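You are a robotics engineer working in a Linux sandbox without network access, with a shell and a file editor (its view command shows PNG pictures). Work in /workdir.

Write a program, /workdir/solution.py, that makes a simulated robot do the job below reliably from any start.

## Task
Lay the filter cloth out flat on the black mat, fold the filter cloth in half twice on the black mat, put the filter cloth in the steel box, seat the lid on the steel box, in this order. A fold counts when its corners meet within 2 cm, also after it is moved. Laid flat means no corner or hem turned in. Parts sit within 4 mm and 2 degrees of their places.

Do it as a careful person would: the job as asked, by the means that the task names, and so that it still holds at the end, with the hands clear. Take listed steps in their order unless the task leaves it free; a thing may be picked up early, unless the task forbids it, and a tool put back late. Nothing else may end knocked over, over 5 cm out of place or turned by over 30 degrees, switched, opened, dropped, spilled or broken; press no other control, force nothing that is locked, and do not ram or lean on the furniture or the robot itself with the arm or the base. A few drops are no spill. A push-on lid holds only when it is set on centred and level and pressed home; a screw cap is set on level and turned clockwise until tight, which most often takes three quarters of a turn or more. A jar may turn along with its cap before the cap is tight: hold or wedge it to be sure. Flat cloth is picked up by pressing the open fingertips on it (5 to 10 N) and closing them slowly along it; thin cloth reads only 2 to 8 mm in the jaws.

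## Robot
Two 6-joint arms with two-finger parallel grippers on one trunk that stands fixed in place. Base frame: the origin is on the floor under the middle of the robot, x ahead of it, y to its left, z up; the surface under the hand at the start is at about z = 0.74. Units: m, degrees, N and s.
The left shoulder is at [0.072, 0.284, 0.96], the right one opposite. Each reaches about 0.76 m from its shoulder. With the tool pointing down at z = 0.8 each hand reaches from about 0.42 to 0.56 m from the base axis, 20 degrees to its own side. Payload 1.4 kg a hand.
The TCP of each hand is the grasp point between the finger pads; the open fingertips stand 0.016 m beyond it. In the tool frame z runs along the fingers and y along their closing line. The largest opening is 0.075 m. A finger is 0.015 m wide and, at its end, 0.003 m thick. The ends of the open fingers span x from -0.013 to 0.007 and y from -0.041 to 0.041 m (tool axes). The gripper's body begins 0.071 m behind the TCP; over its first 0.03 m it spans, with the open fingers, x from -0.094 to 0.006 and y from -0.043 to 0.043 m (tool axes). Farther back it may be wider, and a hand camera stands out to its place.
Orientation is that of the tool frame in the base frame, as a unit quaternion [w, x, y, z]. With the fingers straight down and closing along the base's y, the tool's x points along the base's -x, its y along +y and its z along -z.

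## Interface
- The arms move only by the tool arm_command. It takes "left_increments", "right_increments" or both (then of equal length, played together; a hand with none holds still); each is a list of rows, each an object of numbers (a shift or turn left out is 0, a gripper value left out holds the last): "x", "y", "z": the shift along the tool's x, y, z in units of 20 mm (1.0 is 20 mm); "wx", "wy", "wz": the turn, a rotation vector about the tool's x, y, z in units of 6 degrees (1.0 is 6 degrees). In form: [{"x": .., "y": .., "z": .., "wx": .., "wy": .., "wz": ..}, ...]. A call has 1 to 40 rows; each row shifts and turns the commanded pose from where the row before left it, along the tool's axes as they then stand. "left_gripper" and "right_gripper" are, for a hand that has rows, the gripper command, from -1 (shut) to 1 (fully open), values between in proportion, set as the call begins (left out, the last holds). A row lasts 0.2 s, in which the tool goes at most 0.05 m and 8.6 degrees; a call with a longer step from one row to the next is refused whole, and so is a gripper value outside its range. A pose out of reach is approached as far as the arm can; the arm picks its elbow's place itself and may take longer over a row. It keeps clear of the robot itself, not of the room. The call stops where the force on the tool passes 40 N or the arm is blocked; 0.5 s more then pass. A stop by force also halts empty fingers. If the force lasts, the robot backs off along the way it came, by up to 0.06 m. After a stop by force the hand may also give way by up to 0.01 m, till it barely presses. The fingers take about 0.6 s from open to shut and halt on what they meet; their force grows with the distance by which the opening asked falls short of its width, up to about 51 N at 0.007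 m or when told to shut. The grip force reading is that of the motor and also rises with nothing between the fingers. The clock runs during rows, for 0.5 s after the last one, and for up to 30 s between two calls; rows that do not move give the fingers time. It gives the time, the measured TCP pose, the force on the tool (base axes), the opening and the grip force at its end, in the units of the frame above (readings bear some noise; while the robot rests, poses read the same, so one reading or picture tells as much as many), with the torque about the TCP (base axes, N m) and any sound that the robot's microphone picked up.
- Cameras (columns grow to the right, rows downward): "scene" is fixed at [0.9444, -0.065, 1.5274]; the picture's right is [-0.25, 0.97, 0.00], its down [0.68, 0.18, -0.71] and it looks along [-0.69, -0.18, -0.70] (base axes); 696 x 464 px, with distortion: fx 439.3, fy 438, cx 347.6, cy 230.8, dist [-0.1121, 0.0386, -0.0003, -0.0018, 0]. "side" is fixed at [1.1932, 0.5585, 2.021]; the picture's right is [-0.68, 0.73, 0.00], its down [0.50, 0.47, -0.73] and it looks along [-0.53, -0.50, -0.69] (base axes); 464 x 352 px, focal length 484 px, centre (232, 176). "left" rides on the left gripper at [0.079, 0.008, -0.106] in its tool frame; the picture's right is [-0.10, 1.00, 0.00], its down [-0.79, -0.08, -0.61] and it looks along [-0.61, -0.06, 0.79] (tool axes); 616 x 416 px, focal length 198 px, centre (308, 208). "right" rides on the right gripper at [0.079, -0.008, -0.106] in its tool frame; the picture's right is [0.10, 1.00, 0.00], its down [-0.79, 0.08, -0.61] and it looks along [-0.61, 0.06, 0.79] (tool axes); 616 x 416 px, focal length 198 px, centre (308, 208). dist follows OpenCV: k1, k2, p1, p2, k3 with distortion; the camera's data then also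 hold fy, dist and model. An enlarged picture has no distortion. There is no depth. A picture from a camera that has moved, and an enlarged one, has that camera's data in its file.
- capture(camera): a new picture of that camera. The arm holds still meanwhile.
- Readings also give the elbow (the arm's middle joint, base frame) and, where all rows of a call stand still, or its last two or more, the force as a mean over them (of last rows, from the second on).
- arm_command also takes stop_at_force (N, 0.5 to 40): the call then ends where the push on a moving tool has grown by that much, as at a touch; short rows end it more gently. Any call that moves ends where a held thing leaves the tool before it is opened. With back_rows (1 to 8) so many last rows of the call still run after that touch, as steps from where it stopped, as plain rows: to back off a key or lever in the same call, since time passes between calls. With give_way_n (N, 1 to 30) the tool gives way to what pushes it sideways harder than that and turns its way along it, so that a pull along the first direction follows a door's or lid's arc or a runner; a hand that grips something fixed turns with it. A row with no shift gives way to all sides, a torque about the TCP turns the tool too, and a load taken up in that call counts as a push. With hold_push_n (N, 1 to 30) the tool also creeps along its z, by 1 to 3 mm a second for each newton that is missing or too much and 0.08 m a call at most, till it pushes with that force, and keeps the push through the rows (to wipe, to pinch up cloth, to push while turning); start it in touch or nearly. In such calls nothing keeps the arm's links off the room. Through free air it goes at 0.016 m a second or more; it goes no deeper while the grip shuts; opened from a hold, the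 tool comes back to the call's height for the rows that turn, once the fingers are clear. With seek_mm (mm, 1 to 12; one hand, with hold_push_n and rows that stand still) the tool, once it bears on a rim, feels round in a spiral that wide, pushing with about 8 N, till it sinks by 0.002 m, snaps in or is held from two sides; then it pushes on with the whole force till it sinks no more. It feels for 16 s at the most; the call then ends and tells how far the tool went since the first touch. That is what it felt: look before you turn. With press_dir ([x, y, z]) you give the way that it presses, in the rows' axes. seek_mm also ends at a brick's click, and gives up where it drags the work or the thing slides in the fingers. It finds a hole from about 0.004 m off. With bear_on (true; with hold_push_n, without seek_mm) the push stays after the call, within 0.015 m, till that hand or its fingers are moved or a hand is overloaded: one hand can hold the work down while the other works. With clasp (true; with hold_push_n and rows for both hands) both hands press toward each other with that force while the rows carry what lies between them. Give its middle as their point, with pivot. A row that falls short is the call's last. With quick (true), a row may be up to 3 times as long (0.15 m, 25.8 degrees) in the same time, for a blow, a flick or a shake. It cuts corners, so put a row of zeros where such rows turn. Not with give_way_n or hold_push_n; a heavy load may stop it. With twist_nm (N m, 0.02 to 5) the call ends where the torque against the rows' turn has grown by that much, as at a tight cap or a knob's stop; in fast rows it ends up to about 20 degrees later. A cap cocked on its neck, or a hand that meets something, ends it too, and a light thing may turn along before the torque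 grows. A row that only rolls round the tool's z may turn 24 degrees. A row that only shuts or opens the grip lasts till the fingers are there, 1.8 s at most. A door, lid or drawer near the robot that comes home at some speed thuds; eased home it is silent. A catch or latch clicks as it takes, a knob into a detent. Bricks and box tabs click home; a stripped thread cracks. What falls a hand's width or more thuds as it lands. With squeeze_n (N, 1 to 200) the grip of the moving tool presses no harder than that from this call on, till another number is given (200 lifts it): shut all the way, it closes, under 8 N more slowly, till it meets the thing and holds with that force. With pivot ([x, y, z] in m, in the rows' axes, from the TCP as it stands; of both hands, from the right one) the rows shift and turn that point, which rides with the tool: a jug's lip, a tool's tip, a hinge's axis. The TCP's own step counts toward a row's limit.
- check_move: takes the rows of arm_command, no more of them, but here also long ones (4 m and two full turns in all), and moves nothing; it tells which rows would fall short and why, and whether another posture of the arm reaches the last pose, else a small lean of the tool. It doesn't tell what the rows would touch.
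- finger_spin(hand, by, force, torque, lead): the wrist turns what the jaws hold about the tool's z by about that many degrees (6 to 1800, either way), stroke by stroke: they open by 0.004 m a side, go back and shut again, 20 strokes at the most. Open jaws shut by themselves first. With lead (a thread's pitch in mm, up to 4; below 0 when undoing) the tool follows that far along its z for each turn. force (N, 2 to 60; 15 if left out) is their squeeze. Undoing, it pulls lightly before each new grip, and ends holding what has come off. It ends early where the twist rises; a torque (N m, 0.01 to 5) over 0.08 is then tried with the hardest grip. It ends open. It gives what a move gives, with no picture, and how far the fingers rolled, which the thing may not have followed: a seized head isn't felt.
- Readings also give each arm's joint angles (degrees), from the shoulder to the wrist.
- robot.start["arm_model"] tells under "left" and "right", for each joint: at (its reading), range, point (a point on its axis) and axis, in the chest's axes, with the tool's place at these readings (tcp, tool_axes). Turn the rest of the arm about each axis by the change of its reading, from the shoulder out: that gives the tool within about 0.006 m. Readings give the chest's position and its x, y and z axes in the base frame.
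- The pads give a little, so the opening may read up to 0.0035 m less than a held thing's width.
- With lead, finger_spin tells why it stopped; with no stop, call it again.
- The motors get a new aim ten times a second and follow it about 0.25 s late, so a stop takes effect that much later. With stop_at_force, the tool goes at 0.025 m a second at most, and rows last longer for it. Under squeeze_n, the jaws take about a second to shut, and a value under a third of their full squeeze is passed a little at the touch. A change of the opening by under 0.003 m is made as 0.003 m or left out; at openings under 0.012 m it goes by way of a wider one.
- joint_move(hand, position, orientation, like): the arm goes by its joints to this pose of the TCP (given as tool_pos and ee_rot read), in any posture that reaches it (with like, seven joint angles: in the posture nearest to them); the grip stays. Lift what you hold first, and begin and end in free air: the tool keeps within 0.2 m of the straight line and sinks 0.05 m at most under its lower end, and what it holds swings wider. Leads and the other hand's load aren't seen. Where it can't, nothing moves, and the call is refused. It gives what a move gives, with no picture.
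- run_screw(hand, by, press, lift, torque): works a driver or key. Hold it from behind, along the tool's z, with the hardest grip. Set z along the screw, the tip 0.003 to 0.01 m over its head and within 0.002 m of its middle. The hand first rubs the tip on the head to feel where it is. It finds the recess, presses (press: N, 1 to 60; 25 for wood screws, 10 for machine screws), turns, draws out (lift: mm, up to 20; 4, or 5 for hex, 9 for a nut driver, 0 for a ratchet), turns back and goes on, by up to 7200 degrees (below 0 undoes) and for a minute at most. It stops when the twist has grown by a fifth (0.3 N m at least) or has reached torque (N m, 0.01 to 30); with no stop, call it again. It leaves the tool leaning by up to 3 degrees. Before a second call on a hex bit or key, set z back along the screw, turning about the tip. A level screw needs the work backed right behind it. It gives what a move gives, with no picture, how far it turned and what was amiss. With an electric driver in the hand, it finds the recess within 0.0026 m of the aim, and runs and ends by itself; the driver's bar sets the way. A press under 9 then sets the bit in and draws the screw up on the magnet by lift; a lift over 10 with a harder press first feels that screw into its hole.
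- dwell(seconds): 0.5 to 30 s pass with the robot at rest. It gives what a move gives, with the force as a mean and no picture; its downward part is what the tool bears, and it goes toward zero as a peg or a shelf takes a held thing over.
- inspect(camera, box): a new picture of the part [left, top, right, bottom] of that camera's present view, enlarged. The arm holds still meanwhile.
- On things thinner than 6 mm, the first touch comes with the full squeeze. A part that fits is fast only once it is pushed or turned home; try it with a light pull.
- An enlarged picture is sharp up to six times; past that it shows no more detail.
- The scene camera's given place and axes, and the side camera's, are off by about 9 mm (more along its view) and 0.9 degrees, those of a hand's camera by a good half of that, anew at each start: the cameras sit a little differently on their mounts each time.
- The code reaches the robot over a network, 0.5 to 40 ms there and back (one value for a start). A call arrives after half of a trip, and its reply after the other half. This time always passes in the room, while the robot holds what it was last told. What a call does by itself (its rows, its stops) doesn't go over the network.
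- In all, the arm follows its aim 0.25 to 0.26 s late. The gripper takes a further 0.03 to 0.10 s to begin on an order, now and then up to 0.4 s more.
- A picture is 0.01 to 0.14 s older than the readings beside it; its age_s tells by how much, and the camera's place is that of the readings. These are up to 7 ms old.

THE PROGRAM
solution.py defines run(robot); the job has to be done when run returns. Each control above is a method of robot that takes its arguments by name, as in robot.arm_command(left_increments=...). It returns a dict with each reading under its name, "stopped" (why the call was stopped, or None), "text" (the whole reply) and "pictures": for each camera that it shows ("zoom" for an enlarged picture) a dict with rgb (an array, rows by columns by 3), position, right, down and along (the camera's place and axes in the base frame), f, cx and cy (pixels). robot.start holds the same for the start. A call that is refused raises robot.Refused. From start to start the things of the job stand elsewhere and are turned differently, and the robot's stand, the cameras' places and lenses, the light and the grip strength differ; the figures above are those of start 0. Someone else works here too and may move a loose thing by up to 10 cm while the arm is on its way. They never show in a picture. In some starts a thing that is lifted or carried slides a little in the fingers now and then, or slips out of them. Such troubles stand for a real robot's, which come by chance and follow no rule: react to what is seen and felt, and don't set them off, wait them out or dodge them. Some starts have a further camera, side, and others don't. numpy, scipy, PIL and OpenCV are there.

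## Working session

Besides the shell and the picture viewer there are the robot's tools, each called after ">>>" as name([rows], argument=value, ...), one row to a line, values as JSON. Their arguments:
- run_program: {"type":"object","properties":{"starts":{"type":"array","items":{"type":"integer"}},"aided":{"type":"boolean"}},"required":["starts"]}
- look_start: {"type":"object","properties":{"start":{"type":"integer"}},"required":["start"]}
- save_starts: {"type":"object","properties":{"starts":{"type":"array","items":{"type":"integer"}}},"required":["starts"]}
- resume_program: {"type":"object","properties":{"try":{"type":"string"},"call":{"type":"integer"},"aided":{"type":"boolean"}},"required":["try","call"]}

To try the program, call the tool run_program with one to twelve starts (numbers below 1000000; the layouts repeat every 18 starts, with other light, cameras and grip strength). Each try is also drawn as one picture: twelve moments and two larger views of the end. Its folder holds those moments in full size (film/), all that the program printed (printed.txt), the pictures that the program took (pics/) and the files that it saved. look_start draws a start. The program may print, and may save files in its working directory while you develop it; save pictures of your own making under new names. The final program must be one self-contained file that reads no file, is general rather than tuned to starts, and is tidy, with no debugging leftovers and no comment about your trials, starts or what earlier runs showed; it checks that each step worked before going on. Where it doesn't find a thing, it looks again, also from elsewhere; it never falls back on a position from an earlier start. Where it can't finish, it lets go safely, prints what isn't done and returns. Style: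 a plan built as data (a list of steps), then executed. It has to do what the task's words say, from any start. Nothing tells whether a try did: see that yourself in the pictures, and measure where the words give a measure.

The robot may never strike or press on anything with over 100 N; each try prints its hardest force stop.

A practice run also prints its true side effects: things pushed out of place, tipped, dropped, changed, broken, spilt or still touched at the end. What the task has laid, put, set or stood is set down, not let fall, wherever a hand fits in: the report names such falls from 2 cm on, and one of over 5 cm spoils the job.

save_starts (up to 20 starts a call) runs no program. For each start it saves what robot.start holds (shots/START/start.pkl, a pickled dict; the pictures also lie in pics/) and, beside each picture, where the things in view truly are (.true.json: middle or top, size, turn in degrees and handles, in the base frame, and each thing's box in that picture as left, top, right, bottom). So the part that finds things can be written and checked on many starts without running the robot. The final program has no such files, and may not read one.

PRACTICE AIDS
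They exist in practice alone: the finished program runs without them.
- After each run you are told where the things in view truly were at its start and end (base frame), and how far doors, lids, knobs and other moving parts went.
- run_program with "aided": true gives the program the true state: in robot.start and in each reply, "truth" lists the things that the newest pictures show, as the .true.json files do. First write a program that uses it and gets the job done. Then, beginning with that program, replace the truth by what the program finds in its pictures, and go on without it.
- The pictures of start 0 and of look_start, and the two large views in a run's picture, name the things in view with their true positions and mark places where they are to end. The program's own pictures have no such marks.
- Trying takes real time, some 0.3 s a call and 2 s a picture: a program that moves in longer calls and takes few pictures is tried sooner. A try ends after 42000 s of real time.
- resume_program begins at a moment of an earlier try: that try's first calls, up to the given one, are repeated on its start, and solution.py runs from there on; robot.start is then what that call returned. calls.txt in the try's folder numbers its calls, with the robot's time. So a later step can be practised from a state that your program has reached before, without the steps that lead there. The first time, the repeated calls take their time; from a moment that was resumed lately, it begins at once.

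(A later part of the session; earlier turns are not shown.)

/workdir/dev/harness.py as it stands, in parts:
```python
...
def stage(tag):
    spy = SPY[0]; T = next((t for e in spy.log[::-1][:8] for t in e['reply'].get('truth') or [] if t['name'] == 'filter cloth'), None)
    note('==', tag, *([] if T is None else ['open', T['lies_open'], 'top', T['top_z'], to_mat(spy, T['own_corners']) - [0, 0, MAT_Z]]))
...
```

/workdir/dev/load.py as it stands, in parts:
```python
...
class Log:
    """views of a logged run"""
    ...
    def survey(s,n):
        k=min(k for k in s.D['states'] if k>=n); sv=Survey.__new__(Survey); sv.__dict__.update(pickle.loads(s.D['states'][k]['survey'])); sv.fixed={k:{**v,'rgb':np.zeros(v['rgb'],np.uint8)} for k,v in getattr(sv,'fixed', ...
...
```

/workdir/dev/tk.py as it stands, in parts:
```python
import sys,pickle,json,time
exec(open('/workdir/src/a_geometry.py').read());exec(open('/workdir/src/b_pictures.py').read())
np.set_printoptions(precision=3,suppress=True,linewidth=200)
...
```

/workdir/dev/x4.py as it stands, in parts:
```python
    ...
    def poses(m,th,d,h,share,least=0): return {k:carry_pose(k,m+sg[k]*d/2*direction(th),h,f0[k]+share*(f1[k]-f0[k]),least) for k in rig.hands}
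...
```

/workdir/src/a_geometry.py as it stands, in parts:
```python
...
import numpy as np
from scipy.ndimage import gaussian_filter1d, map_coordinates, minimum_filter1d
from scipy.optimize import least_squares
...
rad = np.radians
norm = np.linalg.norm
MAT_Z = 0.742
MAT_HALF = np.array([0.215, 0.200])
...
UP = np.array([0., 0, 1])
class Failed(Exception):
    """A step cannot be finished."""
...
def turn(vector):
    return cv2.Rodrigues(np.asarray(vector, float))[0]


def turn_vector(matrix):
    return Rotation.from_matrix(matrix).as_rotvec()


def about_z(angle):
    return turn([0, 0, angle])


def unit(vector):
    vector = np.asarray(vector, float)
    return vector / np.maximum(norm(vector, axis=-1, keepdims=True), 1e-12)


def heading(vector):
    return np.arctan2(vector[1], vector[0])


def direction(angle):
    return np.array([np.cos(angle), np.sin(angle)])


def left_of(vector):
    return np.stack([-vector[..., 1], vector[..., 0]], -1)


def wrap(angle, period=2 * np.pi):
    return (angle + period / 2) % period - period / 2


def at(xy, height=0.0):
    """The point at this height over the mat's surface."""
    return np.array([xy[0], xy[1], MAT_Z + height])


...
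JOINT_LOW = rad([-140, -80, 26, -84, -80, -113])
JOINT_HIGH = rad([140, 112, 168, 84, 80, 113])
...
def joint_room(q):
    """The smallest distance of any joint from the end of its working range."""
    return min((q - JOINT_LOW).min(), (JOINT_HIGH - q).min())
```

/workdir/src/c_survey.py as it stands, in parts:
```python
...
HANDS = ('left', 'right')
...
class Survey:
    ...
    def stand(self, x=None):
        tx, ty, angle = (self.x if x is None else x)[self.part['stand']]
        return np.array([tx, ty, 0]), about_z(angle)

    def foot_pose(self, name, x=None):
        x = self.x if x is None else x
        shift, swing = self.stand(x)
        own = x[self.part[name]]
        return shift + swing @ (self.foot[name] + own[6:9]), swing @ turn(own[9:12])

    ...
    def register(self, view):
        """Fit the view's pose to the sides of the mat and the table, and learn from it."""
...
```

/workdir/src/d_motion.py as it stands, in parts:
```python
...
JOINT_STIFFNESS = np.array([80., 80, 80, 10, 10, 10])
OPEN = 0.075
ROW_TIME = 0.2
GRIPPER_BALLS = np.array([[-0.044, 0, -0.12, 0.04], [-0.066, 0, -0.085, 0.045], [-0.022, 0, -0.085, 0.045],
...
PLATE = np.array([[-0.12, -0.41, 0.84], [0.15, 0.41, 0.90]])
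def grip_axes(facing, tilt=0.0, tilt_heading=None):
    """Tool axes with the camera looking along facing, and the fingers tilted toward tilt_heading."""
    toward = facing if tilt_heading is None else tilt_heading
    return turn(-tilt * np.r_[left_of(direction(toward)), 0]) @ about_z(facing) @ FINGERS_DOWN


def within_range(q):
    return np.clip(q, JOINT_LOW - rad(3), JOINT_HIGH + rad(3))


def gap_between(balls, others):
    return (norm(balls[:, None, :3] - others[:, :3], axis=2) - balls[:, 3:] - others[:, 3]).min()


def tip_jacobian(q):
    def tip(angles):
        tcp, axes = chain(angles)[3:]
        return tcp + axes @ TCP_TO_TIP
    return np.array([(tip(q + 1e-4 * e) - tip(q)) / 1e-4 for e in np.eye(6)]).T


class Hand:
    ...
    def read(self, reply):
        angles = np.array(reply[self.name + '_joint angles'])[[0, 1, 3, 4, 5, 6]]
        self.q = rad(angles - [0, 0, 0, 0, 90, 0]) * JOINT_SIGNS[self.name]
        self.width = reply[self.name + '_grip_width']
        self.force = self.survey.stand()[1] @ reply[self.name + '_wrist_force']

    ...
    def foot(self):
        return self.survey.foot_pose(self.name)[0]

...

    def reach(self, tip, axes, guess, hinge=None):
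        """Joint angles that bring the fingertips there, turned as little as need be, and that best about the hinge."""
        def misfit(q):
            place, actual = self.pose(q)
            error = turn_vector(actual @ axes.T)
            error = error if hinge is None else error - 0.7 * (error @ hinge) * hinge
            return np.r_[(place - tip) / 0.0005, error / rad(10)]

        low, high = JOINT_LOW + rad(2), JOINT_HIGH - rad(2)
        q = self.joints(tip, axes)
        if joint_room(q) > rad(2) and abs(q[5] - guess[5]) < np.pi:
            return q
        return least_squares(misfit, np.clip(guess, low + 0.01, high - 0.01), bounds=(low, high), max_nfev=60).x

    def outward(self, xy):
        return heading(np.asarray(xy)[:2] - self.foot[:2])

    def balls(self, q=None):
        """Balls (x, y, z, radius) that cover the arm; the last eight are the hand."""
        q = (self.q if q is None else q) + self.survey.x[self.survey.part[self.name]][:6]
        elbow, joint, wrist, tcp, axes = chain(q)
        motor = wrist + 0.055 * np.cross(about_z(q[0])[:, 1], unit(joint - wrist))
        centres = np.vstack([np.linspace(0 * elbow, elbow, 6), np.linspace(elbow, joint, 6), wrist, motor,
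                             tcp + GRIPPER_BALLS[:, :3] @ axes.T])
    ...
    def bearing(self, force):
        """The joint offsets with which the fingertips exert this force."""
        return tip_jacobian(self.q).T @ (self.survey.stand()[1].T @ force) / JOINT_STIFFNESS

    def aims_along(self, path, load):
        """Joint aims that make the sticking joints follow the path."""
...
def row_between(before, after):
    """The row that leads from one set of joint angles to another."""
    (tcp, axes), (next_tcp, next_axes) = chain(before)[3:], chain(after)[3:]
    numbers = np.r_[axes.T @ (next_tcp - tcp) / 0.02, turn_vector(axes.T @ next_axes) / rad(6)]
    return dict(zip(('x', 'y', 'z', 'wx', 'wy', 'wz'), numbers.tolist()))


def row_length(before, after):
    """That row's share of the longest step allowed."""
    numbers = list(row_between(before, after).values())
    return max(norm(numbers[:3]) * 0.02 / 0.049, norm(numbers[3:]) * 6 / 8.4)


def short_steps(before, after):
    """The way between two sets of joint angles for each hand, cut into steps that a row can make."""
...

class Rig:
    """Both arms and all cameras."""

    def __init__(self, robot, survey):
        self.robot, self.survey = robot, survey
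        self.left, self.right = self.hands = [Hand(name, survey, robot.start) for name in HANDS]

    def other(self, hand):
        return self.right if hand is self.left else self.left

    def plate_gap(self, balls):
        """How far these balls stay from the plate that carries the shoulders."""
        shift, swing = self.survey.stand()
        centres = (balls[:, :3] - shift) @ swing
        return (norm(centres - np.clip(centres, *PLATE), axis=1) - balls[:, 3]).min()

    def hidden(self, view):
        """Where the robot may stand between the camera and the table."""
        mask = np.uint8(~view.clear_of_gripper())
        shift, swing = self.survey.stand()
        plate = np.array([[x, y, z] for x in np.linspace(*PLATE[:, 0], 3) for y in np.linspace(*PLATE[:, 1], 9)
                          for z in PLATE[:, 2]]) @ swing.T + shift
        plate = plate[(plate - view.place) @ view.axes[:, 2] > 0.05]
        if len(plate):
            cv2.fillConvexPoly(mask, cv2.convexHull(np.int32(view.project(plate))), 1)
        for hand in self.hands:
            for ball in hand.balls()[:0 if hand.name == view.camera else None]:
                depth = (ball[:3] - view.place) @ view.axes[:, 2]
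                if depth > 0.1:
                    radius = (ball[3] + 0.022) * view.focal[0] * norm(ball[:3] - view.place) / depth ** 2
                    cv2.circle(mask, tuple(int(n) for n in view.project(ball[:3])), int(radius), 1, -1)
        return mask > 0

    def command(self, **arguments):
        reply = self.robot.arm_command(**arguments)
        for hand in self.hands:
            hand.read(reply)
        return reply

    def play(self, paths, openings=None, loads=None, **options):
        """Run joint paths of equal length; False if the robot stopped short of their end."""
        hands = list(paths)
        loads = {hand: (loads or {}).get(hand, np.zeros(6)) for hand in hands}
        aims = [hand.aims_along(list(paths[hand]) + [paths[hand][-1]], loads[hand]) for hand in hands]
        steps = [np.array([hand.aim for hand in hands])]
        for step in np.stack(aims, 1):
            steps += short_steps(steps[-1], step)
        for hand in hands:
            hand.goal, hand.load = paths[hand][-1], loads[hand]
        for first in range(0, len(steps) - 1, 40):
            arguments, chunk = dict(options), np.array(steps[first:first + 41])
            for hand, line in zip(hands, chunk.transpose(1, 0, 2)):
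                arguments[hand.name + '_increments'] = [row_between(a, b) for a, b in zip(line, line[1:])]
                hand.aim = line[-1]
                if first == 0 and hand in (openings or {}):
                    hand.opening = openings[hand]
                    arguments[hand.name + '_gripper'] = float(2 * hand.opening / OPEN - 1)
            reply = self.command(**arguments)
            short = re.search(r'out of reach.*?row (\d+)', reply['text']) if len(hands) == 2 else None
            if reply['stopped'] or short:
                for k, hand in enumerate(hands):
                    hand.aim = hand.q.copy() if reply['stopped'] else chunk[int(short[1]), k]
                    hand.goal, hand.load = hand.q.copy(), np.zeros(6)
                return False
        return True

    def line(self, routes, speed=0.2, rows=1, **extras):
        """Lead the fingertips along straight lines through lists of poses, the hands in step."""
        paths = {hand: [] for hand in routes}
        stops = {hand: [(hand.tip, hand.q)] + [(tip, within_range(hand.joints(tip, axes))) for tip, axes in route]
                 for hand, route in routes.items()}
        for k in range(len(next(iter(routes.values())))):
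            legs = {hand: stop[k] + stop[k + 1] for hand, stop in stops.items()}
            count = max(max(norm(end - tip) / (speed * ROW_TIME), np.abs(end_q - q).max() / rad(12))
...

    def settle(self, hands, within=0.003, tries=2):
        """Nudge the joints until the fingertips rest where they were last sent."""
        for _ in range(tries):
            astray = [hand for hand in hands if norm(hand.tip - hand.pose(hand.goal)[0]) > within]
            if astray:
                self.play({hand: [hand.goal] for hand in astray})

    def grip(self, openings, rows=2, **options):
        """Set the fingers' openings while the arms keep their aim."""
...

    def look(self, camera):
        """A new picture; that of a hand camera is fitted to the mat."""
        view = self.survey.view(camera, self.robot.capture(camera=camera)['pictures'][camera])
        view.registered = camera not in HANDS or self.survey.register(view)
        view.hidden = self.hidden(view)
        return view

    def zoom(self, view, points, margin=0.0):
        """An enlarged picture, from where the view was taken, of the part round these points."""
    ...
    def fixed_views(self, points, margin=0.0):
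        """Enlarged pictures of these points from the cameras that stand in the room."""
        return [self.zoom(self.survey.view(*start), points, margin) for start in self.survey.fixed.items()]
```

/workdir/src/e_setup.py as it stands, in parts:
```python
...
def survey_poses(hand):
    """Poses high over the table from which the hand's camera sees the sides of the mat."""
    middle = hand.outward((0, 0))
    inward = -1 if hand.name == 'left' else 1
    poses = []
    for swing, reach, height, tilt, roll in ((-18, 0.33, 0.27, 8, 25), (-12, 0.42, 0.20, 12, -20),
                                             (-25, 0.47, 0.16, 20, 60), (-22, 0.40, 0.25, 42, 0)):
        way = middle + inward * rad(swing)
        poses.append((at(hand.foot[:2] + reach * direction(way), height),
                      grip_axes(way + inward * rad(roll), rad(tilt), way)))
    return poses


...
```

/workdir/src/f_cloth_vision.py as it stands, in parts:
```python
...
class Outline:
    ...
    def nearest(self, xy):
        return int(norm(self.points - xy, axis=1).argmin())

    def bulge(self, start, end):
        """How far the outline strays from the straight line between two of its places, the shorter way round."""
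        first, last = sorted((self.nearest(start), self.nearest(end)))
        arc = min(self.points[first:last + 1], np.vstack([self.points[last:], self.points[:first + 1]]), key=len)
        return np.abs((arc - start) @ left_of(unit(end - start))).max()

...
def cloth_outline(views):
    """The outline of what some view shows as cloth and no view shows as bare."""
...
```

```bash
cd /workdir
python3 - <<'E'
p='src/d_motion.py'; s=open(p).read()
s=s.replace('''class Rig:
''','''def paced(path):
    """The path (steps by hands by joints), slowed where it is fast and eased in and out."""
    lengths = np.array([max(max(row_length(a, b) for a, b in zip(before, after)), np.abs(after - before).max() / rad(13))
                        for before, after in zip(path, path[1:])])
    gone = np.cumsum(lengths) - lengths / 2
    allowed = np.minimum(np.sqrt(0.04 + np.minimum(0.5 * gone, 0.22 * (lengths.sum() - gone))), 0.86)
    times = np.r_[0, np.cumsum(np.maximum(lengths / allowed, 1))]
    return interp1d(times, path, axis=0)(np.linspace(0, times[-1], int(np.ceil(times[-1] - 0.01)) + 1))


class Rig:
''')
old=s[s.index("    def command(self"):s.index("    def settle(self")]
new='''    def command(self, **arguments):
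        reply = self.robot.arm_command(**arguments)
        for hand in self.hands:
            hand.read(reply)
            if reply['stopped'] and hand.name + '_increments' in arguments:
                hand.aim, hand.goal, hand.load = hand.q.copy(), hand.q.copy(), np.zeros(6)
        return reply

    def play(self, paths, openings=None, loads=None, **options):
        """Run joint paths of equal length; False if the robot stopped short of their end."""
        hands, aims = list(paths), []
        path = paced(np.stack([[hand.q] + list(paths[hand]) for hand in hands], 1))
        for k, hand in enumerate(hands):
            load = (loads or {}).get(hand, np.zeros(6))
            aims.append(hand.aims_along(list(path[1:, k]) + [path[-1, k]], load))
            hand.goal, hand.load = path[-1, k], load
        steps = [np.array([hand.aim for hand in hands])]
        for step in np.stack(aims, 1):
            steps += short_steps(steps[-1], step)
        for first in range(0, len(steps) - 1, 40):
            arguments, chunk = dict(options), np.array(steps[first:first + 41])
            for hand, line in zip(hands, chunk.transpose(1, 0, 2)):
                arguments[hand.name + '_increments'] = [row_between(a, b) for a, b in zip(line, line[1:])]
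                hand.aim = line[-1]
                if first == 0 and hand in (openings or {}):
                    hand.opening = openings[hand]
                    arguments[hand.name + '_gripper'] = float(2 * hand.opening / OPEN - 1)
            reply = self.command(**arguments)
            if reply['stopped']:
                return False
            short = re.search(r'out of reach.*?row (\\d+)', reply['text'])
            if short and len(hands) == 2:
                for hand, aim in zip(hands, chunk[int(short[1])]):
                    hand.aim, hand.goal = aim, hand.q.copy()
                return False
        return True

    def line(self, routes, speed=0.2, rows=1, **extras):
        """Lead the fingertips along straight lines through lists of joint angles, the hands in step."""
        paths = {hand: [] for hand in routes}
        stops = {hand: [(hand.pose(q)[0], q) for q in [hand.q] + route] for hand, route in routes.items()}
        for k in range(len(next(iter(routes.values())))):
            legs = {hand: stop[k] + stop[k + 1] for hand, stop in stops.items()}
            count = max(max(norm(end - tip) / (speed * ROW_TIME), np.abs(end_q - q).max() / rad(12))
                        for tip, q, end, end_q in legs.values())
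            for share in np.linspace(0, 1, max(int(np.ceil(count)), rows) + 1)[1:]:
                for hand, (tip, q, end, end_q) in legs.items():
                    paths[hand].append(hand.shifted(q + share * (end_q - q), tip + share * (end - tip)))
        return self.play(paths, **extras)

    def swing(self, goals, **extras):
        """Go to these joint angles by the shortest way."""
        count = int(max(np.abs(q - hand.q).max() / rad(12) for hand, q in goals.items())) + 2
        return self.play({hand: np.linspace(hand.q, q, count)[1:] for hand, q in goals.items()}, **extras)

'''
s=s.replace(old,new)
s=s.replace('''    def reach(self, tip, axes, guess, hinge=None):
        """Joint angles that bring the fingertips there, turned as little as need be, and that best about the hinge."""
        def misfit(q):''','''    def reach(self, tip, axes, guess=None, hinge=None):
        """Joint angles that bring the fingertips there, with the axes turned as little as need be, and that about the hinge."""
        def misfit(q):''')
s=s.replace('''        q = self.joints(tip, axes)
        if joint_room(q) > rad(2) and abs(q[5] - guess[5]) < np.pi:
            return q
        return least_squares(misfit, np.clip(guess, low + 0.01, high - 0.01), bounds=(low, high), max_nfev=60).x
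''','''        q = self.joints(tip, axes)
        guess = q if guess is None else guess
        if joint_room(q) > rad(2) and abs(q[5] - guess[5]) < np.pi:
            return q
        return least_squares(misfit, np.clip(guess, low + 0.01, high - 0.01), bounds=(low, high), max_nfev=60).x

    def shifted(self, q, tip):
        """Joint angles near these that bring the fingertips to this place nearby."""
        for _ in range(3):
            slopes = self.survey.foot_pose(self.name)[1] @ tip_jacobian(q) * JOINT_EASE
            step = slopes.T @ np.linalg.solve(slopes @ slopes.T + 1e-4 * np.eye(3), tip - self.pose(q)[0])
            q = np.clip(q + JOINT_EASE * step, JOINT_LOW - rad(2), JOINT_HIGH + rad(2))
        return q
''')
s=s.replace('''def within_range(q):
    return np.clip(q, JOINT_LOW - rad(3), JOINT_HIGH + rad(3))


''','')
s=s.replace("OPEN = 0.075\n","JOINT_EASE = np.array([1, 1, 1, 0.5, 0.3, 0.3])\nOPEN = 0.075\n")
s=s.replace('''        view = self.survey.view(camera, self.robot.capture(camera=camera)['pictures'][camera])
        view.registered = camera not in HANDS or self.survey.register(view)
        view.hidden''','''        for pause in (0, 1.0):
            if pause:
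                self.rest(pause)
            view = self.survey.view(camera, self.robot.capture(camera=camera)['pictures'][camera])
            view.registered = camera not in HANDS or self.survey.register(view)
            if view.registered:
                break
        view.hidden''')
s=s.replace('''    def look(self, camera):''','''    def rest(self, seconds):
        reply = self.robot.dwell(seconds=seconds)
        for hand in self.hands:
            hand.read(reply)

    def look(self, camera):''')
open(p,'w').write(s)
p='src/a_geometry.py'; s=open(p).read()
s=s.replace("from scipy.ndimage","from scipy.interpolate import interp1d\nfrom scipy.ndimage")
open(p,'w').write(s)
p='src/e_setup.py'; s=open(p).read()
s=s.replace('''        poses.append((at(hand.foot[:2] + reach * direction(way), height),
                      grip_axes(way + inward * rad(roll), rad(tilt), way)))''','''        poses.append(hand.reach(at(hand.foot[:2] + reach * direction(way), height),
                                grip_axes(way + inward * rad(roll), rad(tilt), way)))''')
open(p,'w').write(s)
E
cat > src/g_cloth_hands.py <<'E'


# ---------------------------------------------------------------- handling the cloth

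CLOTH_SIDE = 0.318
LAYER = 0.002
SCOOP_OPENING = 0.04
SCOOP_MARGIN = 0.006
SCOOP_DEPTH = 0.016
HOVER = 0.09
HOLDING = 0.0011


def upright(hand, tip, facing=None, tilt=0.0):
    """Joint angles for this place with the fingers pointing down as nearly as they can, facing so or as now."""
    way = hand.outward(tip)
    roll = np.clip(hand.q[5] if facing is None else facing - way, JOINT_LOW[5], JOINT_HIGH[5])
    guess = np.r_[hand.joints(tip, grip_axes(way, tilt))[:5], roll]
    return hand.reach(tip, grip_axes(way + roll, tilt, way), guess, np.r_[left_of(direction(way)), 0])


def watch_pose(hand, xy):
    """A pose high by the shoulder from which the hand's camera sees this place clear of the fingers."""
    way, far = hand.outward(xy), norm(xy - hand.foot[:2])
    tilt = np.clip(np.arctan2(far - 0.13, 0.45) - rad(8), rad(12), rad(45))
    return upright(hand, at(hand.foot[:2] + 0.24 * direction(way), 0.33), way, tilt)


def look_round(rig, xy, margin):
    """Enlarged pictures of this place from all cameras, with both hands out of the way."""
    rig.swing({hand: watch_pose(hand, xy) for hand in rig.hands})
    return (rig.fixed_views([at(xy)], margin)
            + [rig.zoom(rig.look(hand.name), [at(xy)], margin) for hand in rig.hands])


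def tipped(toward, angle):
    """The turn that tips this level direction downward."""
    return turn(np.r_[left_of(toward), 0] * angle)


class Scoop:
    """A grasp in which one finger sweeps over the mat and turns a corner up against the other."""

    def __init__(self, hand, xy, bisector, swing, side, layers):
        self.hand, self.xy, self.bisector = hand, xy, bisector
        self.swing, self.side, self.layers = swing, side, layers
        self.inward = direction(heading(bisector) + swing)
        self.facing = hand.outward(xy) + wrap(heading(self.inward) + side * np.pi / 2 - hand.outward(xy))
        self.middle = xy + self.inward * (SCOOP_OPENING / 2 - SCOOP_MARGIN) + 0.02 * (
            bisector - self.inward * np.cos(swing))
        lean = tipped(self.inward, -layers * LAYER / 2 / SCOOP_OPENING)
        for self.tilt in rad(np.arange(0, 43, 2)):
            self.axes = lean @ grip_axes(self.facing, self.tilt)
            self.q = hand.joints(at(self.middle), self.axes)
            self.possible = joint_room(self.q) > rad(3)
            if self.possible:
                break
        self.balls = hand.balls(self.q)
        self.cost = (self.tilt / rad(30)) ** 2 + (swing / rad(25)) ** 2

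    def pose(self, height):
        tip = at(self.middle, height + 0.005 * np.sin(self.tilt) + self.layers * LAYER / 4)
        return self.hand.reach(tip, self.axes, self.q, self.axes[:, 1])

    def aimed(self, outline, within):
        """This scoop, put right by an outline seen from close by; None if its place is not in that."""
        if not len(outline.points):
            return None
        corners = [corner.xy for corner in outline.corners() if corner.inward @ self.bisector > 0.3]
        places = sorted(corners, key=lambda xy: norm(xy - self.xy)) + [outline.points[outline.nearest(self.xy)]]
        xy = next((xy for xy in places if norm(xy - self.xy) < within), None)
        return None if xy is None else Scoop(self.hand, xy, self.bisector, self.swing, self.side, self.layers)

    def hem(self, toward):
        """The heading of the corner's hem that runs more nearly that way."""
        angle = wrap(heading(toward) - heading(self.bisector))
        return heading(toward) - angle + np.copysign(np.pi / 4, angle)

    def carrying(self, hem, yaw, over, bend):
        """Axes that keep this hem straight with the cloth yawed, turned over about the hem and bent at the fingertips."""
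        body = direction(2 * heading(self.bisector) - hem)
        return about_z(yaw) @ tipped(body, over) @ tipped(self.inward, bend - np.pi / 2) @ self.axes


def scoop_options(rig, hand, corner, layers=1, swings=(0, 15, -15, 30, -30)):
    """The scoops of this corner that the hand can make, the easiest first."""
    options = [Scoop(hand, corner.xy, corner.inward, rad(swing), side, layers) for swing in swings for side in (1, -1)]
    return sorted((scoop for scoop in options if scoop.possible and rig.plate_gap(scoop.balls[-10:]) > 0.015),
                  key=lambda scoop: scoop.cost)


def take(rig, scoops, within=0.025, force=7.0):
    """Look closely, press the open fingers down and shut them slowly; the scoops as made, or None."""
    made = {scoop.hand: scoop for scoop in scoops}
    for _ in range(3):
        hands = [scoop.hand for scoop in scoops]
        if not rig.line({s.hand: [s.pose(HOVER)] for s in scoops}, speed=0.25,
                        openings=dict.fromkeys(hands, SCOOP_OPENING)):
            return None
        scoops = [s.aimed(cloth_outline([rig.look(s.hand.name)]), within) for s in scoops]
        if None in scoops:
            note('aim failed')
            return None
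        made.update(zip(hands, scoops))
        rig.line({s.hand: [s.pose(0.015)] for s in scoops}, rows=3)
        rig.line({s.hand: [s.pose(-0.003)] for s in scoops}, speed=0.04)
        rig.play({hand: [hand.goal] for hand in hands}, loads={hand: hand.bearing(-force * UP) for hand in hands})
        note(*[f'press {s.hand.name[0]} {(s.xy * 1e3).round()} in {np.degrees(heading(s.inward)):.0f} face {np.degrees(s.facing):.0f} tilt {np.degrees(s.tilt):.0f} z{(s.hand.tip[2] - MAT_Z) * 1e3:.0f} off {(s.hand.tip[:2] - s.middle) @ s.inward * 1e3:.0f},{(s.hand.tip[:2] - s.middle) @ left_of(s.inward) * 1e3:.0f} F{s.hand.force[2]:.0f} |' for s in scoops])
        rig.grip(dict.fromkeys(hands, 0.0), rows=5, squeeze_n=30)
        rig.line({s.hand: [s.pose(0.008)] for s in scoops}, speed=0.1)
        note('  widths', np.array([hand.width * 10 for hand in hands]))
        scoops = [scoop for scoop in scoops if scoop.hand.width < HOLDING + (scoop.layers - 1) * 0.6 * LAYER]
        if not scoops:
            return list(made.values())
        rig.grip({scoop.hand: SCOOP_OPENING for scoop in scoops})
    return None


def let_go(rig, hands, opening=0.018):
    """Open the fingers a little and draw them back off the cloth."""
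    rig.grip(dict.fromkeys(hands, opening), rows=2)
    routes = {}
    for hand in hands:
        tip, axes = hand.pose()
        back = hand.reach(tip - 0.028 * axes[:, 2], axes, hand.q)
        routes[hand] = [back, upright(hand, np.r_[hand.pose(back)[0][:2], max(MAT_Z + HOVER, tip[2] + 0.03)])]
    rig.line(routes, speed=0.12)


def put_down(rig):
    """Lower whatever the hands still hold to just over the mat, and let it go."""
    for hand in rig.hands:
        if hand.opening == 0 and hand.width > HOLDING and hand.tip[2] > MAT_Z + 0.04:
            side = 0.1 if hand is rig.left else -0.1
            place = np.clip(hand.tip[:2], [-0.15, min(side, 0.16 * np.sign(side))], [0.05, max(side, 0.16 * np.sign(side))])
            rig.line({hand: [upright(hand, at(place, 0.03))]}, speed=0.15)
        if hand.opening == 0:
            let_go(rig, [hand], 0.03)
E
cat > src/h_cloth_steps.py <<'E'


# ---------------------------------------------------------------- spreading

class Site:
    """Where the cloth is to lie: its middle, and the way that leads from its near hem to its far one."""

    def __init__(self, middle, ahead):
        self.middle, self.ahead, self.left = np.array(middle), direction(ahead), left_of(direction(ahead))

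    def xy(self, ahead, left=0.0):
        return self.middle + ahead * self.ahead + left * self.left


def choose_site(rig):
    near = max(-0.2, rig.left.foot[0] / 2 + rig.right.foot[0] / 2 + 0.22)
    return Site((near + CLOTH_SIDE / 2, 0.032), 0.0)


def side_of(hand):
    return 1 if hand.name == 'left' else -1


class Hold:
    """A corner in the jaws, and how the hand must turn to lay the cloth ahead of it on the site."""

    def __init__(self, scoop, toward, site):
        self.scoop, self.hand, self.hem = scoop, scoop.hand, scoop.hem(toward)
        self.yaw = heading(toward) - self.hem + wrap(heading(-side_of(self.hand) * site.left) - heading(toward))
        self.flips = direction(heading(scoop.bisector) + self.yaw) @ site.ahead < 0

    def joints(self, tip, share, steep, bend, guess):
        """For the cloth turned so far to the site, falling away ahead so steeply and bent so at the fingertips."""
        over, bend = (np.pi - steep, -bend) if self.flips else (steep, bend)
        yaw = share * self.yaw
        return self.hand.reach(tip, self.scoop.carrying(self.hem, yaw, over, bend), guess,
                               np.r_[direction(self.hem + yaw), 0])

    def strain(self, site):
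        """How far the wrist would fall short of keeping the hem untwisted."""
        lying = self.scoop.facing + self.yaw - self.flips * side_of(self.hand) * np.pi / 2
        hanging = lying + side_of(self.hand) * np.pi / 4
        rolls = [facing - self.hand.outward(site.xy(ahead, side_of(self.hand) * 0.14))
                 for facing, ahead in ((hanging, 0.2), (lying, -0.15))]
        return sum((max(abs(roll) - rad(112), 0) / rad(60)) ** 2 for roll in rolls)


def best_pair(rig, site, corners, limit):
    """The cheapest scoops of two corners, by the left hand and the right, that keep the arms apart."""
    choices = [[(s.cost + min(Hold(s, other.xy - corner.xy, site).strain(site), 2.5), s)
                for s in scoop_options(rig, hand, corner)]
               for hand, corner, other in zip(rig.hands, corners, corners[::-1])]
    pairs = sorted(((a + b, s, t) for a, s in choices[0] for b, t in choices[1]), key=lambda pair: pair[0])
    return next(((cost, [s, t]) for cost, s, t in pairs if cost < limit and gap_between(s.balls, t.balls) > 0.03),
                (np.inf, None))


def choose_hem(rig, site, outline, shunned):
    """Scoops for the two pointed places of the outline that most likely span a whole hem."""
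    def corner_cost(corner):
        return min(corner.doubt, 12) / 4 + 3 * sum(norm(corner.xy - xy) < 0.03 for xy in shunned)

    pairs = [(corner_cost(a) + corner_cost(b) + abs(norm(a.xy - b.xy) - CLOTH_SIDE + 0.01) / 0.04
              + min(outline.bulge(a.xy, b.xy) / 0.03, 2), a, b)
             for a, b in permutations(outline.corners(), 2)
             if norm(a.xy - b.xy) > 0.18 and unit(a.xy - b.xy) @ site.left > -0.35]
    best = (np.inf, None)
    for cost, *corners in sorted(pairs, key=lambda pair: pair[0]):
        extra, scoops = best_pair(rig, site, corners, 2 * (best[0] - cost)) if cost < best[0] else (0, None)
        if scoops:
            best = (cost + extra / 2, scoops)
    note('hem cost', float(best[0]))
    return best[1]


def choose_corner(rig, outline, shunned):
    """A scoop, by the left hand, of the place of the outline that is most likely a corner."""
    options = [(min(corner.doubt, 30) / 3 + scoop.cost + 5 * sum(norm(corner.xy - xy) < 0.03 for xy in shunned), scoop)
               for corner in outline.corners() for scoop in scoop_options(rig, rig.left, corner)[:1]]
    return [min(options, key=lambda option: option[0])[1]] if options else None


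def trail_out(rig, site, scoop):
    """Hang the cloth by one corner and trail it over the mat, which brings its other corners out."""
    hand = scoop.hand
    facing, start, end = hand.outward(site.middle), site.xy(0.14, -0.17), site.xy(-0.12, 0.19)
    rise = [upright(hand, at((hand.tip[:2] + start) / 2, 0.28)), upright(hand, at(start, 0.46), facing)]
    fall = [upright(hand, at(start + share * (end - start), height), facing)
            for share, height in ((0.14, 0.39), (0.8, 0.09))]
    way = heading(start - end)
    last = hand.reach(at(end, 0.012), grip_axes(way + np.copysign(np.pi / 2, scoop.side), rad(30), way), fall[-1])
    if rig.line({hand: rise}, speed=0.25) and rig.line({hand: fall + [upright(hand, at(end, 0.012), facing)]}, speed=0.18):
        let_go(rig, [hand], 0.03)


def hang_and_lay(rig, site, scoops):
    """Lift the cloth by two places, draw it taut, and lay it out by drawing it toward the robot."""
    left, right = rig.hands
    holds = [Hold(s, t.xy - s.xy, site) for s, t in (scoops, scoops[::-1])]
    middle, across = (left.tip + right.tip)[:2] / 2, (left.tip - right.tip)[:2]
    swing, span = wrap(heading(site.left) - heading(across)), norm(across)
    front = SCOOP_DEPTH * 0.7 - CLOTH_SIDE / 2
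    top = site.xy(front + 0.35)

    def lead(stops, **options):
        routes = {hand: [hand.q] for hand in rig.hands}
        for xy, width, height, share, steep, bend in stops:
            way = direction(heading(across) + share * swing)
            for hold in holds:
                tip = at(xy + side_of(hold.hand) * width / 2 * way, height)
                routes[hold.hand].append(hold.joints(tip, share, steep(hold), bend(hold), routes[hold.hand][-1]))
        return rig.line({hand: route[1:] for hand, route in routes.items()}, **options)

    def rising(share):
        return (lambda hold: np.pi / 2 * (2 - share if hold.flips else share),
                lambda hold: (1 - share) * np.pi / 2 * (-1 if hold.flips else 1) - share * rad(45))

    def fixed(steep, bend):
        return lambda hold: rad(steep), lambda hold: rad(bend)

    if not lead([(middle + share ** 2 * (top - middle), max(0.96 * span, share * 0.2), 0.02 + 0.33 * share ** 0.7, share,
                  *rising(share ** 0.6)) for share in (0.1, 0.25, 0.5, 0.75, 1)], speed=0.22):
        return
    for _ in range(8):
        span = norm(left.tip - right.tip)
        if not lead([(top, span + 0.03, 0.35, 1, *rising(1))], speed=0.05):
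            return
        if norm(left.tip - right.tip) < span + 0.018:
            break
    span = norm(left.tip - right.tip)
    note('taut', float(span), 'flips', [h.flips for h in holds], [round(np.degrees(h.yaw)) for h in holds])
    rig.fixed_views([at(top, 0.35), at(top)], 0.15)
    if lead([(site.xy(front + ahead), span + VARIANT['pull'], height, 1, *fixed(steep, bend)) for ahead, height, steep, bend in (
            (0.305, 0.3, 85, -35), (0.2, 0.19, 70, -5), (0.11, 0.09, 45, 20), (0.05, 0.035, 20, 40),
            (0, 0.011, 0, VARIANT['bend']))], speed=0.16):
        note('laid', left.tip, right.tip, [round(np.degrees(np.arccos(-h.pose()[1][2, 2]))) for h in rig.hands])
        rig.fixed_views([left.tip, right.tip], 0.05)
        let_go(rig, rig.hands)


def lies_flat(outline, site):
    """Whether the outline is the whole square, on the mat, with no corner or hem turned in."""
    quad = outline.quad(site.ahead)
    if quad is None:
        return False
    sides = [(a.xy, b.xy) for a, b in zip(quad, quad[1:] + quad[:1])]
    note('quad', 'sides', np.array([norm(a - b) for a, b in sides]), 'bulge', np.array([outline.bulge(a, b) for a, b in sides]), 'blunt', np.array([c.blunt for c in quad]), 'angle', [round(np.degrees(c.angle)) for c in quad])
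    return (outline.area > 0.96 * CLOTH_SIDE ** 2
            and all(c.blunt < 0.005 and (np.abs(c.xy) < MAT_HALF + 0.005).all() for c in quad)
            and all(norm(a - b) > CLOTH_SIDE - 0.018 and outline.bulge(a, b) < 0.012 for a, b in sides))


def see_cloth(rig, xy, margin):
    outline = cloth_outline(look_round(rig, np.array(xy), margin))
    stage(f'area {outline.area:.4f}')
    return outline


def spread_cloth(rig, site, rounds=5):
    outline, shunned = see_cloth(rig, (-0.06, 0.2), 0.25), []
    for _ in range(rounds):
        heap = outline.area < 0.035 and np.ptp(outline.points, axis=0).max() < 0.27 or outline.middle[1] > 0.2
        scoops = (not heap and choose_hem(rig, site, outline, shunned)) or choose_corner(rig, outline, shunned)
        made = scoops and take(rig, scoops, 0.035)
        shunned = [] if made else shunned + [scoop.xy for scoop in scoops or []]
        if made and len(made) == 2:
            hang_and_lay(rig, site, made)
        elif made:
            trail_out(rig, site, made[0])
        put_down(rig)
        outline = see_cloth(rig, (0.0, 0.04), 0.24)
        if lies_flat(outline, site):
            return outline
    raise Failed('the cloth does not lie flat')


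# ---------------------------------------------------------------- folding

FOLD_ARC = ((0.02, 0.07, 25, 80), (0.11, 0.21, 60, 55), (0.3, 0.37, 85, 25), (0.5, 0.44, 100, 0),
            (0.7, 0.39, 120, -15), (0.86, 0.24, 145, -30), (0.96, 0.07, 170, -45), (1, 0, 180, -50))


def fold_route(rig, scoop, other, goal, lowest):
    """Joint angles that carry a scooped corner over onto the goal, and how badly the arm manages that."""
    hand, hem = scoop.hand, scoop.hem(other.xy - scoop.xy)
    along = direction(hem)
    start = scoop.xy + SCOOP_DEPTH * scoop.bisector
    end = goal + SCOOP_DEPTH * (2 * (scoop.bisector @ along) * along - scoop.bisector)
    route, strain = [scoop.q], 0.0
    for share, rise, over, bend in FOLD_ARC:
        tip = at(start + share * (end - start) - VARIANT['pull'] / 2 * along, lowest + rise * norm(end - start))
        axes = scoop.carrying(hem, 0, rad(over), rad(bend))
        route.append(hand.reach(tip, axes, route[-1], np.r_[along, 0]))
        place, actual = hand.pose(route[-1])
        balls = hand.balls(route[-1])[-10:]
        strain = max(strain, norm(place - tip) / 0.002 + norm((axes.T - actual.T) @ np.r_[along, 0]) / 0.3
                     + max(0.012 - rig.plate_gap(balls), 0) / 0.002
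                     + max(MAT_Z + 0.012 - (balls[:-2, 2] - balls[:-2, 3]).min(), 0) / 0.003)
    return route[1:], strain


def plan_fold(rig, corners, goals, layers):
    """The scoops, by the left hand and the right, that best carry the corners onto the goals."""
    choices = []
    for hand, corner, other, goal in zip(rig.hands, corners, corners[::-1], goals):
        choices.append([])
        for scoop in scoop_options(rig, hand, corner, layers):
            route, strain = fold_route(rig, scoop, other, goal, (2 * layers + 3) * LAYER)
            choices[-1].append((scoop.cost + strain, scoop, [hand.balls(q) for q in [scoop.pose(HOVER), scoop.q] + route]))
    best = (np.inf, None)
    for a, s, left_balls in choices[0]:
        for b, t, right_balls in choices[1]:
            gap = min(gap_between(*pair) for pair in zip(left_balls, right_balls))
            if a + b + max(0.03 - gap, 0) / 0.005 < best[0]:
                best = (a + b + max(0.03 - gap, 0) / 0.005, [s, t])
                note('   plan', float(a), float(b), float(gap), [round(np.degrees(x)) for x in (s.facing, s.tilt, t.facing, t.tilt)]) if 0 else 0
    note('fold plan', float(best[0]))
    return best[1]


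def fold(rig, corners, goals, layers):
    """Take two corners and lay them over onto the goals."""
    scoops = plan_fold(rig, corners, goals, layers)
    scoops = scoops and take(rig, scoops)
    if not scoops:
        raise Failed('the corners cannot be taken')
    routes = {s.hand: fold_route(rig, s, t, goal, (2 * layers + 3) * LAYER)[0]
              for s, t, goal in zip(scoops, scoops[::-1], goals)}
    if rig.line({h: r[:4] for h, r in routes.items()}, speed=0.12):
        note('mid', *[hand.tip for hand in routes]); rig.fixed_views([hand.tip for hand in routes], 0.1)
    if rig.line({h: r[4:] for h, r in routes.items()}, speed=0.12):
        note('folded', *[hand.tip for hand in routes], 'for', *[h.pose(r[-1])[0] for h, r in routes.items()], 'goals', *goals, [round(np.degrees(np.arccos(-h.pose()[1][2, 2]))) for h in rig.hands])
        rig.fixed_views([hand.tip for hand in routes], 0.08)
        let_go(rig, rig.hands)
    put_down(rig)


def fold_far_to_near(rig, site, outline):
    near_left, far_left, far_right, near_right = outline.quad(site.ahead)
    fold(rig, (far_left, far_right), (near_left.xy, near_right.xy), 1)
    return see_cloth(rig, site.xy(-0.07), 0.18)


def fold_left_to_right(rig, site, outline):
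    near_left, far_left, far_right, near_right = outline.quad(site.ahead)
    fold(rig, (far_left, near_left), (far_right.xy, near_right.xy), 2)
    return see_cloth(rig, site.xy(-0.07, -0.07), 0.13)
E
cat > dev/k2.py <<'E'
exec(open('/workdir/dev/load.py').read())
note=lambda *a:0; VARIANT=dict(pull=.008,bend=50)
class C:
    def __init__(s,xy,a): s.xy=np.array(xy); s.inward=direction(rad(a))
for run in ('008_start1','008_start6','008_start17','008_start12','008_start3','008_start9'):
    rig=Log(run).rig(30); site=choose_site(rig); print(run,rig.left.foot,site.middle); h=.159
    NL,FL,FR,NR=C(site.xy(-h,h),-45),C(site.xy(h,h),-135),C(site.xy(h,-h),135),C(site.xy(-h,-h),45)
    ML,MR=C(site.xy(0,h),-135),C(site.xy(0,-h),135)
    for cs,gs,l in (((FL,FR),(NL.xy,NR.xy),1),((ML,NL),(MR.xy,NR.xy),2)):
        t=time.time(); sc=plan_fold(rig,cs,gs,l); t=time.time()-t
        if sc is None: print('none'); continue
        R=[fold_route(rig,s,o,g,(2*l+3)*LAYER) for s,o,g in zip(sc,sc[::-1],gs)]
        print(f' {t:.1f}s',[[round(np.degrees(x)) for x in(s.swing,s.facing,s.tilt)] for s in sc],'strain',[round(r[1],1) for r in R],'gaps',[round(gap_between(rig.left.balls(a),rig.right.balls(b))*1e3) for a,b in zip(R[0][0],R[1][0])],'end z',[h_.pose(r[0][-1])[1][:,2].round(2) for h_,r in zip(rig.hands,R)])
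E
python3 dev/k2.py
```

```text
008_start1 [-0.368  0.373  0.96 ] [0.011 0.032]
 3.7s [[0, -45, 18], [15, 60, 16]] strain [np.float64(0.0), np.float64(0.0)] gaps [191, 248, 294, 299, 298, 285, 261, 252] end z [array([ 0.2 , -0.64, -0.74]), array([ 0.23,  0.54, -0.81])]
 3.8s [[15, -30, 0], [-30, 15, 0]] strain [np.float64(0.7), np.float64(0.6)] gaps [-18, 31, 67, 66, 75, 80, 80, 83] end z [array([-0.12, -0.64, -0.76]), array([ 0.16,  0.58, -0.8 ])]
008_start6 [-0.353  0.27   0.962] [0.024 0.032]
 4.8s [[-15, -60, 14], [0, 45, 22]] strain [np.float64(0.0), np.float64(0.0)] gaps [194, 251, 296, 299, 298, 288, 264, 255] end z [array([ 0.22, -0.51, -0.83]), array([ 0.14,  0.67, -0.72])]
 2.7s [[0, -45, 0], [15, 60, 18]] strain [np.float64(1.5), np.float64(14.2)] gaps [23, 84, 115, 91, 112, 138, 130, 122] end z [array([-0.26, -0.42, -0.87]), array([ 0.65,  0.05, -0.76])]
008_start17 [-0.415  0.269  0.961] [-0.039  0.032]
 2.4s [[-15, -60, 14], [0, 45, 22]] strain [np.float64(0.0), np.float64(0.0)] gaps [194, 251, 296, 299, 298, 288, 264, 255] end z [array([ 0.22, -0.51, -0.83]), array([ 0.14,  0.67, -0.72])]
 1.6s [[0, -45, 0], [15, 60, 18]] strain [np.float64(1.5), np.float64(14.2)] gaps [24, 87, 117, 91, 113, 138, 130, 123] end z [array([-0.27, -0.41, -0.87]), array([ 0.65,  0.03, -0.76])]
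008_start12 [-0.416  0.319  0.961] [-0.039  0.032]
 1.7s [[0, -45, 14], [0, 45, 18]] strain [np.float64(0.2), np.float64(0.1)] gaps [198, 264, 299, 301, 300, 298, 271, 263] end z [array([ 0.18, -0.57, -0.8 ]), array([ 0.18,  0.63, -0.75])]
 2.3s [[0, -45, 0], [-30, 15, 10]] strain [np.float64(1.5), np.float64(9.1)] gaps [-1, 37, 83, 84, 92, 95, 87, 86] end z [array([-0.24, -0.55, -0.8 ]), array([ 0.32,  0.53, -0.79])]
008_start3 [-0.468  0.37   0.959] [-0.041  0.032]
 3.1s [[0, -45, 30], [15, 60, 32]] strain [np.float64(0.4), np.float64(0.4)] gaps [239, 297, 302, 303, 302, 300, 293, 284] end z [array([ 0.13, -0.72, -0.68]), array([ 0.29,  0.68, -0.67])]
 2.0s [[15, -30, 0], [0, 45, 4]] strain [np.float64(1.1), np.float64(0.6)] gaps [-21, 72, 111, 114, 123, 120, 109, 106] end z [array([-0.04, -0.76, -0.65]), array([ 0.48,  0.38, -0.8 ])]
008_start9 [-0.466  0.269  0.96 ] [-0.041  0.032]
 3.3s [[0, -45, 26], [0, 45, 32]] strain [np.float64(1.5), np.float64(0.4)] gaps [238, 297, 303, 304, 303, 300, 281, 268] end z [array([ 0.38, -0.55, -0.74]), array([ 0.08,  0.74, -0.66])]
 2.2s [[15, -30, 0], [0, 45, 24]] strain [np.float64(1.1), np.float64(0.0)] gaps [8, 71, 98, 87, 111, 114, 100, 96] end z [array([-0.1 , -0.51, -0.85]), array([ 0.68,  0.1 , -0.73])]
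```

```bash
cd /workdir; python3 - <<'E'
p='src/d_motion.py'; s=open(p).read()
old=s[s.index("    def reach(self"):s.index("    def shifted(self")]
new='''    def crowding(self, q):
        """How far each part of the hand intrudes on the room kept round the shoulders' plate and over the table."""
        balls = self.balls(q)[-10:]
        shift, swing = self.survey.stand()
        centres = (balls[:, :3] - shift) @ swing
        gaps = np.r_[norm(centres - np.clip(centres, *PLATE), axis=1) - balls[:, 3], (balls[:-3, 2] - balls[:-3, 3]) - MAT_Z]
        return np.maximum(0.015 - gaps, 0)

    def can_take(self, q):
        return joint_room(q) > rad(2) and not self.crowding(q).any()

    def reach(self, tip, axes, guess=None, hinge=None):
        """Joint angles that put the fingertips there, the axes turned as little as need be, and that about the hinge."""
        def misfit(q):
            place, actual = self.pose(q)
            error = turn_vector(actual @ axes.T)
            error = error if hinge is None else error - 0.7 * (error @ hinge) * hinge
            return np.r_[(place - tip) / 0.0005, error / rad(10), self.crowding(q) / 0.001]

        low, high = JOINT_LOW + rad(2), JOINT_HIGH - rad(2)
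        q = self.joints(tip, axes)
        guess = q if guess is None else guess
        if self.can_take(q) and abs(q[5] - guess[5]) < np.pi:
            return q
        return least_squares(misfit, np.clip(guess, low + 0.01, high - 0.01), bounds=(low, high), ftol=1e-3,
                             max_nfev=60).x

'''
s=s.replace(old,new)
old=s[s.index("    def plate_gap(self"):s.index("    def hidden(self")]
s=s.replace(old,'')
open(p,'w').write(s)
p='src/g_cloth_hands.py'; s=open(p).read()
s=s.replace('''    def __init__(self, hand, xy, bisector, swing, side, layers):
        self.hand, self.xy, self.bisector = hand, xy, bisector
        self.swing, self.side, self.layers = swing, side, layers
''','''    def __init__(self, hand, xy, bisector, layers, swing, side, least_tilt):
        self.hand, self.xy, self.bisector, self.layers = hand, xy, bisector, layers
        self.style = (swing, side, least_tilt)
''')
s=s.replace("rad(np.arange(0, 43, 2))","np.arange(least_tilt, rad(43), rad(2))").replace("self.possible = joint_room(self.q) > rad(3)","self.possible = hand.can_take(self.q)")
s=s.replace("self.bisector, self.swing, self.side, self.layers)","self.bisector, self.layers, *self.style)")
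old=s[s.index("def scoop_options"):s.index("def take(")]
s=s.replace(old,'''def scoop_options(hand, corner, layers=1, tilts=(0,)):
    """The scoops of this corner that the hand can make, the easiest first."""
    options = [Scoop(hand, corner.xy, corner.inward, layers, rad(swing), side, rad(tilt))
               for swing in (0, 15, -15, 30, -30) for side in (1, -1) for tilt in tilts]
    return sorted((scoop for scoop in options if scoop.possible), key=lambda scoop: scoop.cost)


''')
open(p,'w').write(s)
p='src/h_cloth_steps.py'; s=open(p).read()
s=s.replace("scoop_options(rig, ","scoop_options(").replace("scoop_options(hand, corner, layers)","scoop_options(hand, corner, layers, (0, 24)[:layers])")
s=s.replace('''        balls = hand.balls(route[-1])[-10:]
''','').replace('''/ 0.3
                     + max(0.012 - rig.plate_gap(balls), 0) / 0.002
                     + max(MAT_Z + 0.012 - (balls[:-2, 2] - balls[:-2, 3]).min(), 0) / 0.003)''','/ 0.3)')
s=s.replace('''    way = heading(start - end)
    last = hand.reach(at(end, 0.012), grip_axes(way + np.copysign(np.pi / 2, scoop.side), rad(30), way), fall[-1])
''','')
s=s.replace('''                note('   plan', float(a), float(b), float(gap), [round(np.degrees(x)) for x in (s.facing, s.tilt, t.facing, t.tilt)]) if 0 else 0
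''','')
s=s.replace("fold_route(rig, ","fold_route(")
open(p,'w').write(s)
E
sed -i 's/fold_route(rig,/fold_route(/; s/(s.swing,/(s.style[0],/; s/\[round(r\[1\],1)/[round(float(r[1]),1)/; s/zip(R\[0\]\[0\],R\[1\]\[0\])/zip(*[[s.pose(HOVER),s.q]+r[0] for s,r in zip(sc,R)])/' dev/k2.py; python3 dev/k2.py | sed 's/array//g'
```

```text
008_start1 [-0.368  0.373  0.96 ] [0.011 0.032]
 4.0s [[0, -45, 18], [15, 60, 16]] strain [0.0, 0.0] gaps [170, 160, 191, 248, 294, 299, 298, 285, 261, 252] end z [([ 0.2 , -0.64, -0.74]), ([ 0.23,  0.54, -0.81])]
 10.8s [[-15, -60, 24], [-15, 30, 32]] strain [1.0, 3.2] gaps [29, 46, 64, 117, 135, 137, 136, 127, 131, 130] end z [([-0.11, -0.54, -0.83]), ([ 0.55,  0.72, -0.43])]
008_start6 [-0.353  0.27   0.962] [0.024 0.032]
 5.8s [[-15, -60, 14], [0, 45, 22]] strain [0.0, 0.0] gaps [170, 162, 194, 251, 296, 299, 298, 288, 264, 255] end z [([ 0.22, -0.51, -0.83]), ([ 0.14,  0.67, -0.72])]
 14.6s [[-15, -60, 24], [0, 45, 24]] strain [1.0, 3.5] gaps [22, 36, 71, 49, 133, 138, 138, 117, 77, 71] end z [([-0.16, -0.22, -0.96]), ([ 0.62,  0.39, -0.68])]
008_start17 [-0.415  0.269  0.961] [-0.039  0.032]
 5.2s [[-15, -60, 12], [0, 45, 22]] strain [0.0, 0.0] gaps [169, 159, 190, 247, 292, 298, 295, 284, 260, 251] end z [([ 0.22, -0.48, -0.85]), ([ 0.14,  0.67, -0.72])]
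 14.4s [[0, -45, 0], [15, 60, 24]] strain [1.5, 3.8] gaps [23, 28, 37, 39, 80, 104, 49, 35, 118, 104] end z [([-0.27, -0.41, -0.87]), ([ 0.55, -0.06, -0.84])]
008_start12 [-0.416  0.319  0.961] [-0.039  0.032]
 5.7s [[0, -45, 14], [0, 45, 18]] strain [0.2, 0.1] gaps [172, 164, 198, 264, 299, 301, 300, 298, 271, 263] end z [([ 0.18, -0.57, -0.8 ]), ([ 0.18,  0.63, -0.75])]
 12.9s [[0, -45, 0], [0, 45, 24]] strain [1.5, 3.8] gaps [21, 24, 27, 99, 136, 139, 138, 136, 91, 87] end z [([-0.24, -0.55, -0.8 ]), ([ 0.59, -0.22, -0.78])]
008_start3 [-0.468  0.37   0.959] [-0.041  0.032]
 4.9s [[0, -45, 30], [0, 45, 26]] strain [0.4, 1.1] gaps [209, 200, 235, 297, 302, 304, 303, 300, 287, 275] end z [([ 0.13, -0.72, -0.68]), ([ 0.28,  0.61, -0.74])]
 9.7s [[-15, -60, 24], [0, 45, 24]] strain [1.5, 0.2] gaps [16, 30, 52, 120, 136, 134, 129, 133, 110, 95] end z [([-0.02, -0.65, -0.76]), ([ 0.66,  0.03, -0.75])]
008_start9 [-0.466  0.269  0.96 ] [-0.041  0.032]
 6.2s [[-15, -60, 30], [0, 45, 32]] strain [0.8, 0.4] gaps [218, 206, 239, 297, 302, 303, 302, 299, 286, 275] end z [([ 0.34, -0.61, -0.72]), ([ 0.08,  0.74, -0.66])]
 9.3s [[-15, -60, 24], [-30, 15, 32]] strain [1.4, 0.3] gaps [36, 43, 60, 28, 73, 81, 93, 92, 84, 80] end z [([-0.09, -0.4 , -0.91]), ([ 0.64,  0.36, -0.68])]
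```

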